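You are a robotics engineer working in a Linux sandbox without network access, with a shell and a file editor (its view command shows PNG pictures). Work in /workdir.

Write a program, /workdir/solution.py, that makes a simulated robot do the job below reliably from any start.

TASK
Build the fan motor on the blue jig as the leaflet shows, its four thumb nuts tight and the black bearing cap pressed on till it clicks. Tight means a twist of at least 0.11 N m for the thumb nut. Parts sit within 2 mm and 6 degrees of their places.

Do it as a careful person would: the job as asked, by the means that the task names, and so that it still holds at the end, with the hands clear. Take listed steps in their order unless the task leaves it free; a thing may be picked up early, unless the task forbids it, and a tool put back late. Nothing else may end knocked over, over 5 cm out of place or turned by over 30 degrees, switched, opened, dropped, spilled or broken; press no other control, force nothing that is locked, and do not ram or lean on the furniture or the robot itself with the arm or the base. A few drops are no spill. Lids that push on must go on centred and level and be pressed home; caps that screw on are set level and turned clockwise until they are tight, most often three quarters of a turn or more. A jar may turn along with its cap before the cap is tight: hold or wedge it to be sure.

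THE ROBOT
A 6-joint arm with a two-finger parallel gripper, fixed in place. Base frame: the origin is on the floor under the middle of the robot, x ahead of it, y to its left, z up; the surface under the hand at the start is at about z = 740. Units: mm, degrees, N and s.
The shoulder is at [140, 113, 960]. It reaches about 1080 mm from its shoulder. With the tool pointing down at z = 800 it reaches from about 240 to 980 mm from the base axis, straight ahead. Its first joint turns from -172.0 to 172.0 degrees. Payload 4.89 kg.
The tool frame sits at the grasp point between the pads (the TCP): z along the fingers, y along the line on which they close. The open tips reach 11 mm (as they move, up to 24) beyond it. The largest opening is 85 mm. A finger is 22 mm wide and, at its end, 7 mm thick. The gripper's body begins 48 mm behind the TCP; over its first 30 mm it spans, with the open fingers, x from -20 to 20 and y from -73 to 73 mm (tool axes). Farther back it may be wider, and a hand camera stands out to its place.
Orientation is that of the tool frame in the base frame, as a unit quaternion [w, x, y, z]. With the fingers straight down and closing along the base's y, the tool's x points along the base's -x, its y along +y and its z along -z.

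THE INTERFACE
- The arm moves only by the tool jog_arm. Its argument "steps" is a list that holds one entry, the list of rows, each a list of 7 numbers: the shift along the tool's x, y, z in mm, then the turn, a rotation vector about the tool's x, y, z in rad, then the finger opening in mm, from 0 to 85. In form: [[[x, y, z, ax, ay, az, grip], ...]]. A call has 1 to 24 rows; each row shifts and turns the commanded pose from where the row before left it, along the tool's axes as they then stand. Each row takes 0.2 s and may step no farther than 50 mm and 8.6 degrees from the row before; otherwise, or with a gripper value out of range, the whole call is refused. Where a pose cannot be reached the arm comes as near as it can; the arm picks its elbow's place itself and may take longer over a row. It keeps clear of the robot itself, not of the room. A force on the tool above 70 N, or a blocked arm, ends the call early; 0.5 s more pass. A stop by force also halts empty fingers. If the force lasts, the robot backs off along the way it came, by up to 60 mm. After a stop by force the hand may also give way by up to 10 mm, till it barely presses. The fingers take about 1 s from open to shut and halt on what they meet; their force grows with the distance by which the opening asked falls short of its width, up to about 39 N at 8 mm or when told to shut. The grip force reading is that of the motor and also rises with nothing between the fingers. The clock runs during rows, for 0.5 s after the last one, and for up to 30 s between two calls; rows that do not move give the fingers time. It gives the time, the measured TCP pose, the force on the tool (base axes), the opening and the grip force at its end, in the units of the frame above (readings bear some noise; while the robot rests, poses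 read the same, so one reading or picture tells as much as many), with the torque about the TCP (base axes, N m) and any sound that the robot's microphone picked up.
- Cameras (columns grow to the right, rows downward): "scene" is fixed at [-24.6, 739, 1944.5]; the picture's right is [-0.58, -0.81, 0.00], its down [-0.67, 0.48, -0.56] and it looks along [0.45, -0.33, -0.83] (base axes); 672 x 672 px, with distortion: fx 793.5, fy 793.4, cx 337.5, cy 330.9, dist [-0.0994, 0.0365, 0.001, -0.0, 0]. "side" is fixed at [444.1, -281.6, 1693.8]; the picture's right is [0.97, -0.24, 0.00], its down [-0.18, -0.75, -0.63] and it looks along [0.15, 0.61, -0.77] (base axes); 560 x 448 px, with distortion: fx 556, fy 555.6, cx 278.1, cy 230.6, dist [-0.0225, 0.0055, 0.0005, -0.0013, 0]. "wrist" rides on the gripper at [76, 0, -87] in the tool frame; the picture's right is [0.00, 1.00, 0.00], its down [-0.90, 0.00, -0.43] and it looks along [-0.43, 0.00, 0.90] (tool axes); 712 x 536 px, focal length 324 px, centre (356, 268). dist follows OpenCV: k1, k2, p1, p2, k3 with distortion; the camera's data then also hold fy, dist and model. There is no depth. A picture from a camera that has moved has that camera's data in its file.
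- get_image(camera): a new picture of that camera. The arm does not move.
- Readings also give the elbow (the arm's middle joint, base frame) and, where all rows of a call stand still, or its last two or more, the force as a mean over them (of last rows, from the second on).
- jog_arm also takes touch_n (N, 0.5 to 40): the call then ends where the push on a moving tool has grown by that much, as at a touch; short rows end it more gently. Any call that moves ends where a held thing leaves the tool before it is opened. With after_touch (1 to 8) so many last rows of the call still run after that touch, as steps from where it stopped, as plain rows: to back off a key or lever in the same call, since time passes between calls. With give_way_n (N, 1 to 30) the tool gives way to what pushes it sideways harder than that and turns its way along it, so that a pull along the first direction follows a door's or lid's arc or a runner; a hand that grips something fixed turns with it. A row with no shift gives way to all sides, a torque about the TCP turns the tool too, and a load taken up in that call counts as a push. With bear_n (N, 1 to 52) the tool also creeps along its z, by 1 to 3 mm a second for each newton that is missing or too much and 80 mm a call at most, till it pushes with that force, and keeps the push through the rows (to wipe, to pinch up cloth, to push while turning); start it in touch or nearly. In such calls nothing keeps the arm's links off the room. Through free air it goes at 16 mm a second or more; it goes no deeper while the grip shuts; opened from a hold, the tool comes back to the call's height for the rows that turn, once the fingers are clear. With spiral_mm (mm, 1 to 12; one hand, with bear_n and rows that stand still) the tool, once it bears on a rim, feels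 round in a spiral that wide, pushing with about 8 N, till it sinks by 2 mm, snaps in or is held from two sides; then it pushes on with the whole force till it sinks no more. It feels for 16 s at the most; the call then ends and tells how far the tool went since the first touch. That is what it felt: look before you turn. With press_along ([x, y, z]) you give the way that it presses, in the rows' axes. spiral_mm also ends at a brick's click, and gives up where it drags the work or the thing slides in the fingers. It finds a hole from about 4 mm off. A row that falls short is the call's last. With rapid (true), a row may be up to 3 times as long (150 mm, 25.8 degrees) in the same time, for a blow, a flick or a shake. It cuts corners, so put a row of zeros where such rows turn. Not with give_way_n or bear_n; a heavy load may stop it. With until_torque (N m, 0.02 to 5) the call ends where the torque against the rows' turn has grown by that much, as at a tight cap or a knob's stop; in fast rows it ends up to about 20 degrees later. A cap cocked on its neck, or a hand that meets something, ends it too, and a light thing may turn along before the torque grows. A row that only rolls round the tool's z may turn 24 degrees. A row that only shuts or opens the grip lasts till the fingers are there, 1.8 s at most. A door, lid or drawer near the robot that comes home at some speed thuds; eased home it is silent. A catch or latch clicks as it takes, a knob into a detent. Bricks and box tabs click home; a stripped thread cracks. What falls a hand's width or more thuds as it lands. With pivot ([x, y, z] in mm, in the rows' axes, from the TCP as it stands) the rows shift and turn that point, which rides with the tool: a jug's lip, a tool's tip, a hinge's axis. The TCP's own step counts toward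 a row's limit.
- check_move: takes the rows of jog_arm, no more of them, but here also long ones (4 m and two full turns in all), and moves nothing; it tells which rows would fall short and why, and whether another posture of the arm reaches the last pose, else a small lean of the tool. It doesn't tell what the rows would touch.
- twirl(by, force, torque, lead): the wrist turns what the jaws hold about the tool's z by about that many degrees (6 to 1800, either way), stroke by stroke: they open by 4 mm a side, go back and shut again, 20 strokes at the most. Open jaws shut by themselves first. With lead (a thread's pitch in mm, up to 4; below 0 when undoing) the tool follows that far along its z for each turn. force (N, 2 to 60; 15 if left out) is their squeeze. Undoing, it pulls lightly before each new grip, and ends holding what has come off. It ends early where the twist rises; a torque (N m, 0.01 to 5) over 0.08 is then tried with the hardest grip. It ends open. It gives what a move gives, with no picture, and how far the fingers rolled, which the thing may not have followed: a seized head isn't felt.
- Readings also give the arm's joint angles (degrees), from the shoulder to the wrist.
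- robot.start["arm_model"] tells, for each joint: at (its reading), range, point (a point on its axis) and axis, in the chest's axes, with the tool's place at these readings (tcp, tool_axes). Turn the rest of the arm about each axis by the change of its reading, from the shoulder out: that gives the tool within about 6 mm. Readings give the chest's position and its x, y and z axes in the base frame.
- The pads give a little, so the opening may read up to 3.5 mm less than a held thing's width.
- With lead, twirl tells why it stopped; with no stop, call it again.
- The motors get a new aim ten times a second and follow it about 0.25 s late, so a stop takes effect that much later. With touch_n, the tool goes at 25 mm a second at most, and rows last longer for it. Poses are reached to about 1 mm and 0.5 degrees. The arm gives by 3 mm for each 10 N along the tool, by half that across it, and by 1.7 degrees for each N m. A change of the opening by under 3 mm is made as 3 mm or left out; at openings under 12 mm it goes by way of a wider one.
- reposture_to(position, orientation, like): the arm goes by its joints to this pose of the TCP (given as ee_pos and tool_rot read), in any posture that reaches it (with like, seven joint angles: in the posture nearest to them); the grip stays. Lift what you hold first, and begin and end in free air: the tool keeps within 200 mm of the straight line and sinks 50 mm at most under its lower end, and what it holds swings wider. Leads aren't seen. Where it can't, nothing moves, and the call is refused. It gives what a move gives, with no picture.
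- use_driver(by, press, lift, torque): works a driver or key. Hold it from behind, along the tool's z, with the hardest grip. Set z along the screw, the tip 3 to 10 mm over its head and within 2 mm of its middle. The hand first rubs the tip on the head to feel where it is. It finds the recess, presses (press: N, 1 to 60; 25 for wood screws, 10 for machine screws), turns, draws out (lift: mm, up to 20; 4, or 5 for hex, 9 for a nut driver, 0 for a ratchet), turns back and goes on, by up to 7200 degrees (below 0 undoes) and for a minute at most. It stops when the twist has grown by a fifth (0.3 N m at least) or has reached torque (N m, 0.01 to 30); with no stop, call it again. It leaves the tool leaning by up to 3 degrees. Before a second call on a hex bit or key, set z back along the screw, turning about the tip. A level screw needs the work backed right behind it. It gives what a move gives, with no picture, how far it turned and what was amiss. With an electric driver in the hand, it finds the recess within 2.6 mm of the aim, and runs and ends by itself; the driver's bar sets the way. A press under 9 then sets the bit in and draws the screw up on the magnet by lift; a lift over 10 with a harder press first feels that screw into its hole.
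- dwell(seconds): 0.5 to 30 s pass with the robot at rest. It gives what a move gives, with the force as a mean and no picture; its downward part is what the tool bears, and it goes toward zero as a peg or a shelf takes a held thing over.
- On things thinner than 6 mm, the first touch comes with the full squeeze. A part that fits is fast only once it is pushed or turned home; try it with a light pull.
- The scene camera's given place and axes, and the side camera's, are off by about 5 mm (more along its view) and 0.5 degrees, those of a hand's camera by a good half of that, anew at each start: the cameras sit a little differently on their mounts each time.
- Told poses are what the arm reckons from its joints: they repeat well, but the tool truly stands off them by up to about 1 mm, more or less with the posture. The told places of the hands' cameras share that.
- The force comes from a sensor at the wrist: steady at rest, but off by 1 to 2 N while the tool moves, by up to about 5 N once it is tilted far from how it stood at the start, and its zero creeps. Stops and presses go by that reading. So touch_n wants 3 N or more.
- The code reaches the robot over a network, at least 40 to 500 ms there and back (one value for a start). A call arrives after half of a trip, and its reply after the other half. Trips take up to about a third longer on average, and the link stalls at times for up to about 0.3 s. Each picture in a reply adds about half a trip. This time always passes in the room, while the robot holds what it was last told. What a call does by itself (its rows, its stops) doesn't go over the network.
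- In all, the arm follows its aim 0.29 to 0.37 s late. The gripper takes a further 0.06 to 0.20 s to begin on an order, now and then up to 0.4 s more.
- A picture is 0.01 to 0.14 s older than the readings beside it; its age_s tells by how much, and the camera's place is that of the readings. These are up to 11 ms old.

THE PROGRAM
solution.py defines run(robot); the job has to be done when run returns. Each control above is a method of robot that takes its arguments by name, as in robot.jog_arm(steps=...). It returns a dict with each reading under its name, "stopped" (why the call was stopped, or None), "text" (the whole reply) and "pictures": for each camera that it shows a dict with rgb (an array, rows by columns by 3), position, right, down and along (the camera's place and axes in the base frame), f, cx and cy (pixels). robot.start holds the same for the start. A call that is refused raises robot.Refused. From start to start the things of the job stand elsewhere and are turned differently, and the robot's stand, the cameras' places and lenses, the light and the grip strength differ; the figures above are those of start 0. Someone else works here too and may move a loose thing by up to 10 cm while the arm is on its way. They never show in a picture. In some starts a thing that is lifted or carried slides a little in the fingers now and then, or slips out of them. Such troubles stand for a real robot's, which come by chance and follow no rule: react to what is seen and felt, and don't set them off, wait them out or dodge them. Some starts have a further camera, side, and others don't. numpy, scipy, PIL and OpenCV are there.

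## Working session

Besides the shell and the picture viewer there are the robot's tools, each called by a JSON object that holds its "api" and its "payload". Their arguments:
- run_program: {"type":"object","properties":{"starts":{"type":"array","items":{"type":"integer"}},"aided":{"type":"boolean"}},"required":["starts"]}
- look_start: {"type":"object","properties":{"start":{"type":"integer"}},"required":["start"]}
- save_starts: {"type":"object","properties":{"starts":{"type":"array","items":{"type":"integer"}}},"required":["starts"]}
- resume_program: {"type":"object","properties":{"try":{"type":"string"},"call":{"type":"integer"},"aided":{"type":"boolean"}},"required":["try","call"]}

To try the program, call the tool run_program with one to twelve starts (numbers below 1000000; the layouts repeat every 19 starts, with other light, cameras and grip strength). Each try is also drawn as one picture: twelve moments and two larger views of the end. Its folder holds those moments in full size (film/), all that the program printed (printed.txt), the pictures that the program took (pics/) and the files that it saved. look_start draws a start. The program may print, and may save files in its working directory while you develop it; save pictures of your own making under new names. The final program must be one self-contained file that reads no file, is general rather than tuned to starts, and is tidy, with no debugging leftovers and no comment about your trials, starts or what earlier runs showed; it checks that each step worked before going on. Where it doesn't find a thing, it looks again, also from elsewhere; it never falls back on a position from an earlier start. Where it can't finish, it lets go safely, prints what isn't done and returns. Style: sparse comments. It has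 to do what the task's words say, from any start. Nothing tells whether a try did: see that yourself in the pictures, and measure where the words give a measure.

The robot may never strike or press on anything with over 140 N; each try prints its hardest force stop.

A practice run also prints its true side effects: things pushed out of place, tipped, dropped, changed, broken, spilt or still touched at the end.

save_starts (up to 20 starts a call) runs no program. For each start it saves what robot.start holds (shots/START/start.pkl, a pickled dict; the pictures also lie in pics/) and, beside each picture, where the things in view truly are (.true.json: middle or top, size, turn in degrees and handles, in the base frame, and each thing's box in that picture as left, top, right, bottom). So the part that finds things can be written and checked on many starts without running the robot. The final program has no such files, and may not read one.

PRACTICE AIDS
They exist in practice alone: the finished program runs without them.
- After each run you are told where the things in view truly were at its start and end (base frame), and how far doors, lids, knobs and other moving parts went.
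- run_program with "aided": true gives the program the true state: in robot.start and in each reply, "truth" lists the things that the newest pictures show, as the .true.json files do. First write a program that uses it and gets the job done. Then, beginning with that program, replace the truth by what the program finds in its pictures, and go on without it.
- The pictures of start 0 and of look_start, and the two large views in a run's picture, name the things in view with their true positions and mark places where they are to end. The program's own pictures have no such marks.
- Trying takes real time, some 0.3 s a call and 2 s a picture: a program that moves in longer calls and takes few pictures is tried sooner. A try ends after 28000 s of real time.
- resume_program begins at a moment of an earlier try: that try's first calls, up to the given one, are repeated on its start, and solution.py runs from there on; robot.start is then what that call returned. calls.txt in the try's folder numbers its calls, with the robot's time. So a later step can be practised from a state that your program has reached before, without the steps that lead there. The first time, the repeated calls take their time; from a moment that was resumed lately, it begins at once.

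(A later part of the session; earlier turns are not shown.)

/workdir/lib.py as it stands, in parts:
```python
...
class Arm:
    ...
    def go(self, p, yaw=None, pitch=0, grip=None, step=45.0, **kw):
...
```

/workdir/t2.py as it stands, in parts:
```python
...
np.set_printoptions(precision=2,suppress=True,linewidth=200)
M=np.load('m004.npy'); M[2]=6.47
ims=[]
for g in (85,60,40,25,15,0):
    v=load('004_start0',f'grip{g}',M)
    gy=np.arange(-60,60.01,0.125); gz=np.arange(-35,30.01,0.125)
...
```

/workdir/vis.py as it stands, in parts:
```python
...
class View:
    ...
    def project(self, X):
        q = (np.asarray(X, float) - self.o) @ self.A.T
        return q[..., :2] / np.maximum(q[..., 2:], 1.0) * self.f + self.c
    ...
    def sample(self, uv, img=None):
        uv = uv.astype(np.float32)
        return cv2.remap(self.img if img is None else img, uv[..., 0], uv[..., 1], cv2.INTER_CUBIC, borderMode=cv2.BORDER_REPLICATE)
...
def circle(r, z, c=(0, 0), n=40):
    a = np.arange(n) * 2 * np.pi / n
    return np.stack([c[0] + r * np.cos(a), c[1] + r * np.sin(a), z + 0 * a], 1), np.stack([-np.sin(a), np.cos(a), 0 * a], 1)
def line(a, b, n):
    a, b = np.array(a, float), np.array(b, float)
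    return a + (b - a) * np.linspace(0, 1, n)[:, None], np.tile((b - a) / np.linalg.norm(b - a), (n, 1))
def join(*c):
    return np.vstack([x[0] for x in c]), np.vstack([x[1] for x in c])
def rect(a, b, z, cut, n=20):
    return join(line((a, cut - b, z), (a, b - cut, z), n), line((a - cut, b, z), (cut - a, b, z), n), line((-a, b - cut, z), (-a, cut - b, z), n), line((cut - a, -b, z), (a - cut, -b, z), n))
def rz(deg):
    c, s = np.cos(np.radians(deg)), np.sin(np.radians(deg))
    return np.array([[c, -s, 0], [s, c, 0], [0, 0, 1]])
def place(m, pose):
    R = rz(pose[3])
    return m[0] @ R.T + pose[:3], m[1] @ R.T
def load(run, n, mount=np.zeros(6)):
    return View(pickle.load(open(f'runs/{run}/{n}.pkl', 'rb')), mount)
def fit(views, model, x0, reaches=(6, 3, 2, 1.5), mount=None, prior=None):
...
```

View /workdir/m.png

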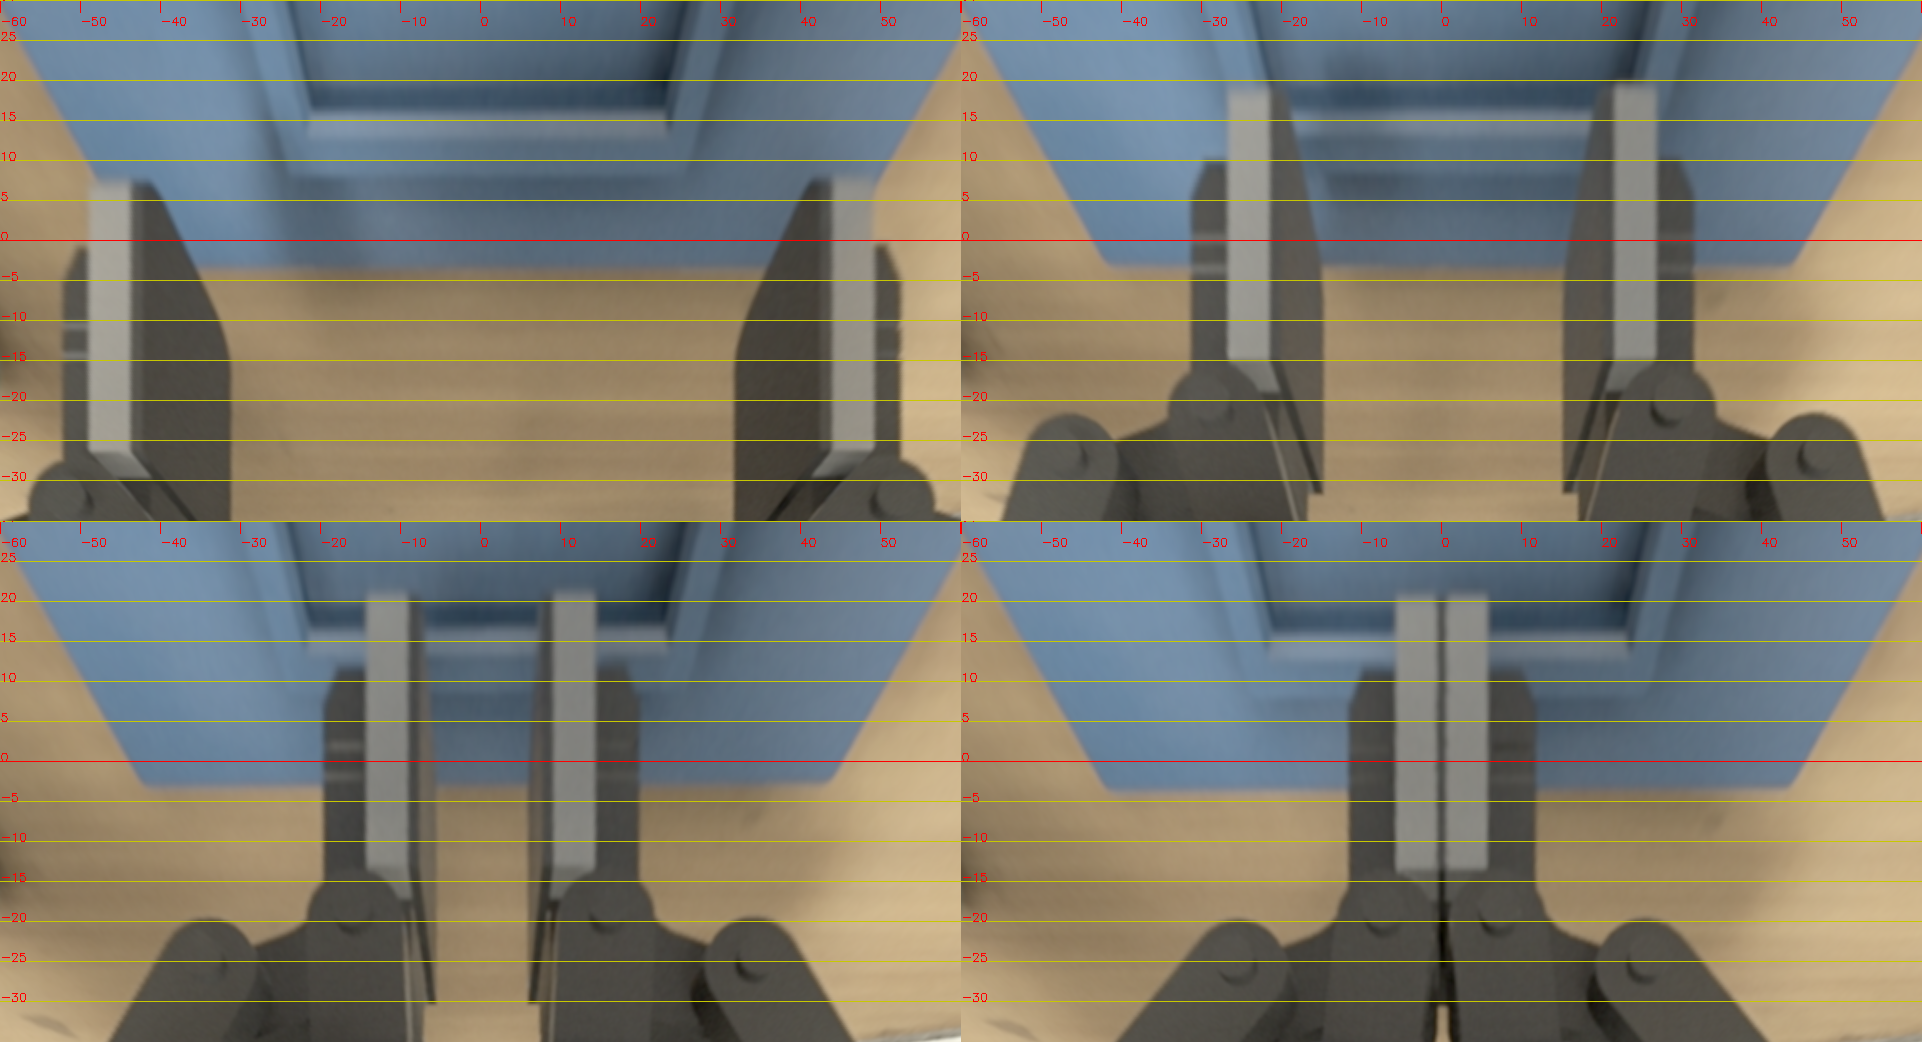

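```bash
cd /workdir; cat > t3.py <<'E'
from vis import *
np.set_printoptions(precision=2,suppress=True,linewidth=200)
M=np.load('m004.npy'); M[2]=6.47
L=lambda *n:[load('004_start0',k,M) for k in n]
def holes(R,r,z,k,a0,n=12):
    return join(*[circle(r,z,(R*np.cos(np.radians(a0+i*360/k)),R*np.sin(np.radians(a0+i*360/k))),n) for i in range(k)])
ims=[]
def side(v,c,yaw,xoff,z0,z1,half=40):
    gy=np.arange(-half,half+.01,0.125); gz=np.arange(z1,z0,-0.125)
    X=np.stack(np.broadcast_arrays(xoff,gy[None,:],gz[:,None]),-1)@rz(yaw).T+[c[0],c[1],0]
    im=np.clip(v.sample(v.project(X)),0,255).astype(np.uint8)[:,:,::-1].copy()
    for y in range(-half,half+1,5): cv2.line(im,(int((y+half)*8),0),(int((y+half)*8),12),(0,0,255)); cv2.putText(im,str(y),(int((y+half)*8),25),0,0.35,(0,0,255))
    for z in range(z0,z1,2): cv2.line(im,(0,int((z1-z)*8)),(640 if z%10==4 else 60,int((z1-z)*8)),(0,200,200),1); cv2.putText(im,str(z-744),(0,int((z1-z)*8)),0,0.35,(255,255,255))
    return im
V=L('front0','front1','front2')
x,q,m=fit(V,lambda x,v:place(join(holes(x[4],x[5],0,4,45),holes(x[6],x[7],0,8,0)),x[:4]),[684,656,760,-5,32.5,2.3,19.5,3]);print('front holes',x,q,m); F=x[:4]
print('front sq',fit(V[:2],lambda y,v:place(rect(y[0],y[0],0,7),F),[29]))
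for r,z in ((13,5),(11.5,5),(4.5,0)): print('front circ',fit(V,lambda y,v:place(circle(y[0],y[1]),F),[r,z],(2,1.5,1.5)))
V=L('stator0','stator1','stator2')
x,q,m=fit(V,lambda x,v:place(join(holes(x[4],x[5],0,4,45)),x[:4]),[675,561,774,-5,32.5,2.3]);print('stator holes',x,q,m); S=x[:4]
print('stator sq',fit(V[:2],lambda y,v:place(rect(y[0],y[0],0,7),S),[29]))
for r,z in ((26,4),(20,4),(18.5,0)): print('stator circ',fit(V,lambda y,v:place(circle(y[0],y[1]),S),[r,z],(2,1.5,1.5)))
V=L('rear0','rear1','rear2')
x,q,m=fit(V[:2],lambda x,v:place(join(holes(x[4],x[5],0,8,0)),x[:4]),[567,571,748,-5,19.5,3]);print('rear holes',x,q,m); Rr=x[:4]
print('rear sq',fit(V[:2],lambda y,v:place(rect(y[0],y[0],y[1],10),Rr),[29,12]))
for r,z in ((27,12),(13,5),(11.5,5)): print('rear circ',fit(V[:2],lambda y,v:place(circle(y[0],y[1]),Rr),[r,z],(2,1.5,1.5)))
r=L('rear3')[0]; s=L('stator3')[0]; f=L('front3')[0]
a=np.hstack([side(r,Rr,Rr[3],-23,738,814),side(s,S,S[3],-29,738,814),side(f,F,F[3],-29,738,814)])
b=np.hstack([side(L('rotor3')[0],[705.15,120],0,0,738,858),side(L('bush3')[0],[639.15,182],0,0,738,858),side(L('rotor3')[0],[705.15,58],0,0,738,858)])
cv2.imwrite('m.png',np.vstack([a,b]))
print('rotor',fit(L('rotor0','rotor1','rotor2'),lambda y,v:place(circle(y[3],0),[*y[:3],0]),[705,120,780,17.5]))
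for nm,c,r,z in (('bush',(639,182),9,762),('nut',(573,182),9,758),('nut',(639,58),9,758),('cap',(705,58),16,765),('sleeve',(705,182),7.5,754),('felt',(596,641),11,756)):
    V=[v for v in L('rotor0','rotor1','rotor2','bush0','bush2','rear0','rear1','rear2','stator0','front0') if np.hypot(*(v.o[:2]-c))<130 and (v.project(np.array([*c,z]))>20).all()and v.project(np.array([*c,z]))[1]<330]
    print(nm,len(V),fit(V,lambda y,v:place(circle(y[3],0),[*y[:3],0]),[*c,z,r],(2,1.5,1.5)))
    ri={'bush':6,'nut':2.4,'cap':4.5,'sleeve':4.5,'felt':7.5}[nm]
    print('   in',fit(V,lambda y,v:place(circle(y[3],0),[*y[:3],0]),[*c,z,ri],(2,1.5,1.5)))
E
python3 t3.py
```

```text
front holes [684.59 656.55 758.57  -5.23  32.6    2.07  20.08   3.1 ] 0.8773148148148148 0.2069322710817283
front sq (array([29.26]), np.float64(0.89375), np.float64(0.1711566732007166))
front circ (array([12.51,  6.15]), np.float64(0.525), np.float64(0.31794772361314944))
front circ (array([11.81,  3.79]), np.float64(0.8), np.float64(0.26067965474072524))
front circ (array([4.23, 0.1 ]), np.float64(0.9916666666666667), np.float64(0.2052786722817164))
stator holes [675.26 560.8  771.66  -5.24  32.55   2.15] 0.9583333333333334 0.2040442883403001
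stator sq (array([29.18]), np.float64(0.95), np.float64(0.1863439211486))
stator circ (array([25.61,  3.83]), np.float64(0.39166666666666666), np.float64(0.6923817805361805))
stator circ (array([19.5 ,  3.37]), np.float64(0.21666666666666667), np.float64(0.8137768479977002))
stator circ (array([19.51, -0.2 ]), np.float64(0.575), np.float64(0.3960716867247257))
rear holes [568.43 571.29 744.83  -5.32  20.23   3.28] 0.9479166666666666 0.17680084634879484
rear sq (array([29.51, 13.47]), np.float64(0.90625), np.float64(0.20935076880432746))
rear circ (array([26.34, 13.54]), np.float64(0.9125), np.float64(0.21230081312561108))
rear circ (array([12.59,  2.05]), np.float64(0.6625), np.float64(0.2969994030002634))
rear circ (array([12.58,  2.05]), np.float64(0.675), np.float64(0.3007200857810264))
rotor (array([705.38, 120.4 , 780.97,  17.29]), np.float64(0.6833333333333333), np.float64(0.24833254306868277))
bush 3 (array([638.76, 182.03, 761.52,   8.97]), np.float64(0.9083333333333333), np.float64(0.1445993973593479))
   in (array([638.89, 181.92, 762.81,   5.11]), np.float64(0.6333333333333333), np.float64(0.1875659861652632))
nut 3 (array([573.03, 181.88, 757.78,   9.26]), np.float64(0.7583333333333333), np.float64(0.2842200594870371))
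   in (array([573.15, 181.85, 757.81,   2.3 ]), np.float64(0.6333333333333333), np.float64(0.39621675982141774))
nut 2 (array([639.11,  57.84, 756.93,   9.45]), np.float64(0.9875), np.float64(0.16473226045362188))
   in (array([639.15,  57.96, 757.26,   1.96]), np.float64(0.95), np.float64(0.10753054445810405))
cap 2 (array([705.5 ,  57.52, 762.65,  16.42]), np.float64(0.6625), np.float64(0.23803255538409246))
   in (array([705.56,  57.66, 763.06,   4.37]), np.float64(0.9125), np.float64(0.17470787694803608))
sleeve 2 (array([705.11, 182.34, 752.85,   7.63]), np.float64(1.0), np.float64(0.12707591294289627))
   in (array([705.13, 182.38, 752.71,   3.98]), np.float64(1.0), np.float64(0.08538450435252831))
felt 4 (array([596.38, 640.6 , 755.63,  11.09]), np.float64(0.625), np.float64(0.39406561956558234))
   in (array([596.38, 640.55, 754.75,   7.14]), np.float64(0.60625), np.float64(0.43385814679350554))
```

View /workdir/m.png

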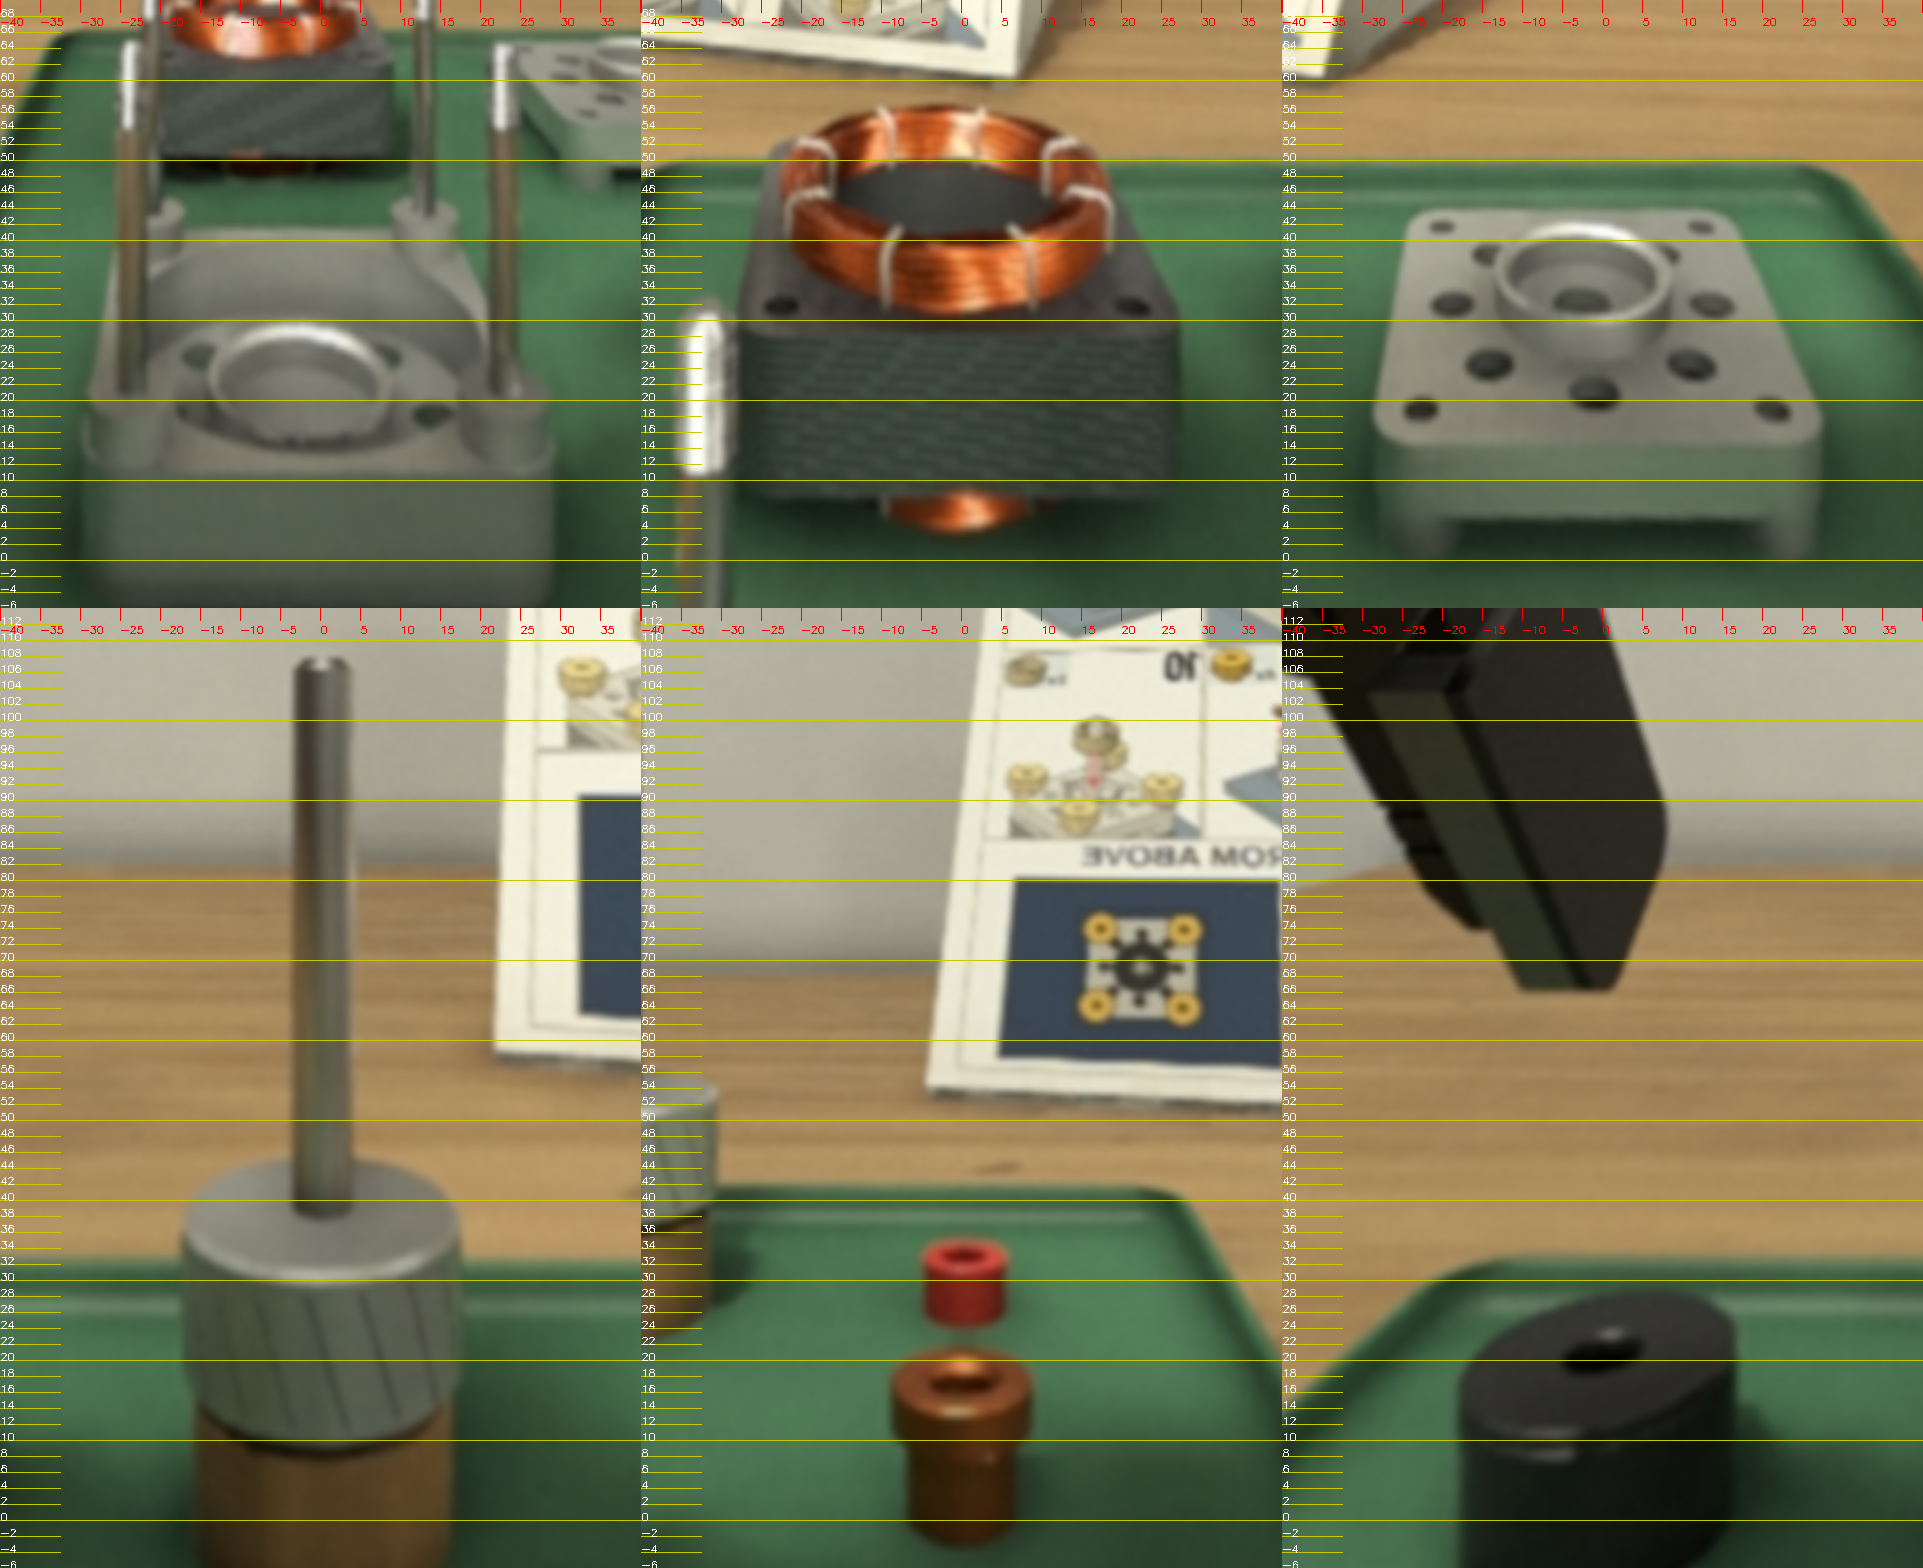

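```bash
cd /workdir; cat lib.py > solution.py; cat >> solution.py <<'E'

def run(robot):
    import os
    print(os.getcwd(), os.path.exists('/workdir/lib.py'))
    a = Arm(robot)
    a.go([670, 365, 900], 0); a.go([670, 365, 850], 0, grip=20)
    for ax in (1, 0, 2):
        p0 = a.p; out = []
        for s in [0.2] * 12 + [-0.2] * 12:
            d = [0, 0, 0]; d[ax] = s
            a.r = robot.jog_arm(steps=[[d + [0, 0, 0, 20]]]); out.append((a.p - p0).round(1))
        out = np.array(out)
        for k in range(3): print(ax, k, ' '.join('%.1f' % v for v in out[:, k]))
    a.go([670, 415, 790], 0, grip=20)
    r = a.go([670, 415, 770], 0, touch_n=4); print(r['text'])
    r = a.r = robot.dwell(seconds=1); print(r['ee_pos'], r['force'])
    r = a.r = robot.jog_arm(steps=[[[0, 0, -10, 0, 0, 0, 20]]]); print(r['ee_pos'], r['force'])
    a.go([670, 365, 850], 0)
    r = robot.twirl(by=200, force=15, lead=0.7); print(r['text'])
E
```

```text
(no output)
```

{"api": "run_program", "payload": {"starts": [0], "aided": true}}

```text
start 0: the program ran to its end; ended at 108 s after 80 calls; force stops 0; side effects: none; picture: runs/005_start0/film.png
truly, at the start (base frame, mm): motor jig middle [670.0, 365.0, 752.0], turned -90.0 degrees; rear end shield middle [568.0, 571.0, 776.0], turned -95.0 degrees; wound stator middle [676.0, 561.0, 762.0], turned -95.0 degrees; rotor middle [706.0, 120.0, 798.0], turned -90.0 degrees; spacer sleeve middle [706.0, 182.0, 749.0], turned -90.0 degrees; front end shield middle [685.0, 656.0, 754.0], turned -95.0 degrees; felt oil ring middle [558.0, 693.0, 750.0], turned -95.0 degrees; bronze bush middle [640.0, 182.0, 753.0], turned -90.0 degrees; felt oil ring middle [597.0, 641.0, 750.0], turned -95.0 degrees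; bronze bush middle [640.0, 120.0, 753.0], turned -90.0 degrees; bearing cap middle [706.0, 58.0, 754.0], turned -90.0 degrees; thumb nut middle [574.0, 182.0, 751.0], turned -90.0 degrees; thumb nut middle [574.0, 120.0, 751.0], turned -90.0 degrees; thumb nut middle [574.0, 58.0, 751.0], turned -90.0 degrees; thumb nut middle [640.0, 58.0, 751.0], turned -90.0 degrees; rotor tray middle [640.0, 120.0, 751.0], turned -90.0 degrees
truly, at the end (base frame, mm): motor jig middle [670.0, 365.0, 752.0], turned -90.0 degrees; rear end shield middle [568.0, 571.0, 776.0], turned -95.0 degrees; wound stator middle [676.0, 561.0, 762.0], turned -95.0 degrees; rotor middle [706.0, 120.0, 798.0], turned -90.0 degrees; spacer sleeve middle [706.0, 182.0, 749.0], turned -90.0 degrees; front end shield middle [685.0, 656.0, 754.0], turned -95.0 degrees; felt oil ring middle [558.0, 693.0, 750.0], turned -95.0 degrees; bronze bush middle [640.0, 182.0, 753.0], turned -90.0 degrees; felt oil ring middle [597.0, 641.0, 750.0], turned -95.0 degrees; bronze bush middle [640.0, 120.0, 753.0], turned -90.0 degrees; bearing cap middle [706.0, 58.0, 754.0], turned -90.0 degrees; thumb nut middle [574.0, 182.0, 751.0], turned -90.0 degrees; thumb nut middle [574.0, 120.0, 751.0], turned -90.0 degrees; thumb nut middle [574.0, 58.0, 751.0], turned -90.0 degrees; thumb nut middle [640.0, 58.0, 751.0], turned -90.0 degrees; rotor tray middle [640.0, 120.0, 751.0], turned -90.0 degrees
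/workdir/runs/005_start0 True
1 0 0.0 0.5 0.5 0.5 0.5 -0.5 -0.5 0.2 0.3 0.3 0.3 0.3 0.3 0.3 0.3 0.3 0.3 -0.5 -0.5 0.3 0.4 0.4 0.4 -0.4
1 1 -0.1 0.9 0.8 0.8 0.8 1.2 1.1 2.3 2.3 2.3 2.3 2.3 2.3 2.3 2.3 2.3 2.3 1.7 1.7 0.8 0.8 0.8 0.8 0.2
1 2 0.0 -0.1 -0.1 0.0 0.0 0.1 0.1 0.0 0.1 0.1 0.1 0.1 0.1 0.1 0.1 0.1 0.1 0.0 0.0 0.3 0.3 0.3 0.3 0.2
0 0 0.0 0.0 0.0 0.0 -0.8 -0.8 -0.8 -1.4 -1.3 -1.3 -1.3 -2.1 -2.1 -1.2 -1.2 -1.2 -1.3 -1.3 -1.3 0.2 0.2 0.2 0.2 0.2
0 1 0.0 0.0 0.0 0.0 0.4 0.3 0.3 -0.5 -0.3 -0.3 -0.3 0.7 0.7 -0.2 -0.2 -0.2 -0.2 -0.2 -0.2 0.2 0.2 0.2 0.2 0.2
0 2 0.0 0.0 0.0 0.0 -0.3 -0.3 -0.3 -0.2 -0.2 -0.2 -0.2 0.1 0.1 -0.1 -0.1 -0.1 -0.1 -0.1 -0.1 -0.3 -0.3 -0.3 -0.3 -0.3
2 0 0.0 0.0 0.0 0.0 0.0 0.0 0.0 0.0 0.1 0.1 0.2 0.1 0.1 0.1 0.1 0.1 0.1 0.0 0.0 0.1 0.0 0.0 0.2 0.2
2 1 0.0 0.0 0.0 0.0 0.0 0.0 0.0 0.0 -0.2 -0.2 -0.2 -0.2 -0.2 -0.2 -0.2 -0.2 -0.2 -0.1 -0.1 -0.1 -0.1 -0.1 0.4 0.4
2 2 0.0 0.0 0.0 -0.9 -0.9 -0.9 -0.9 -0.9 -1.8 -1.8 -1.8 -1.8 -1.8 -1.8 -1.8 -1.8 -1.8 -0.8 -0.8 -0.8 -0.8 -0.8 0.2 0.2
stopped stopped in row 1: the force on the tool changed by as much as was asked; the commanded pose now lies on the row's line, as far along as the tool got
t: 100.4
ee_pos: [670.3, 414.6, 788.2]
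tool_rot: [0.0, 0.0, 1.0, 0.001]
force: [0.7, -0.3, 0.3]
wrist_torque: [0.01, 0.06, 0.01]
gripper_width: 20.1
grasp_force: 0.0
joint angles: [23.7, 45.9, 0.0, 79.3, 125.3, 89.9, 23.7]
elbow: [336.1, 129.0, 1256.1]
joints allow a turn about the tool's z of: [150.0, -190.0]
chest position: [0.0, 0.0, 960.2]
chest axes: [[1.0, 0.0, 0.0], [0.0, 1.0, 0.0], [0.0, 0.0, 1.0]]
stopped in row 1: the force on the tool changed by as much as was asked; the commanded pose now lies on the row's line, as far along as the tool got
[670.3, 414.6, 788.2] [0.3, -0.3, -0.3]
[670.1, 414.6, 797.8] [0.7, 0.2, 0.3]
t: 107.9
ee_pos: [669.5, 365.3, 850.0]
tool_rot: [0.0, 0.0, 1.0, -0.001]
force: [0.5, 0.4, -0.5]
mean force: [0.48, 0.38, -0.32]
wrist_torque: [-0.08, 0.08, 0.0]
gripper_width: 0.0
grasp_force: 31.3
joint angles: [20.1, 38.1, 0.0, 82.9, 121.0, 90.1, 20.1]
elbow: [303.9, 97.0, 1293.9]
chest position: [0.0, 0.0, 960.2]
chest axes: [[1.0, 0.0, 0.0], [0.0, 1.0, 0.0], [0.0, 0.0, 1.0]]
fingers rolled: 0.0
strokes: 0
stopped: the jaws are shut, and hold nothing
```

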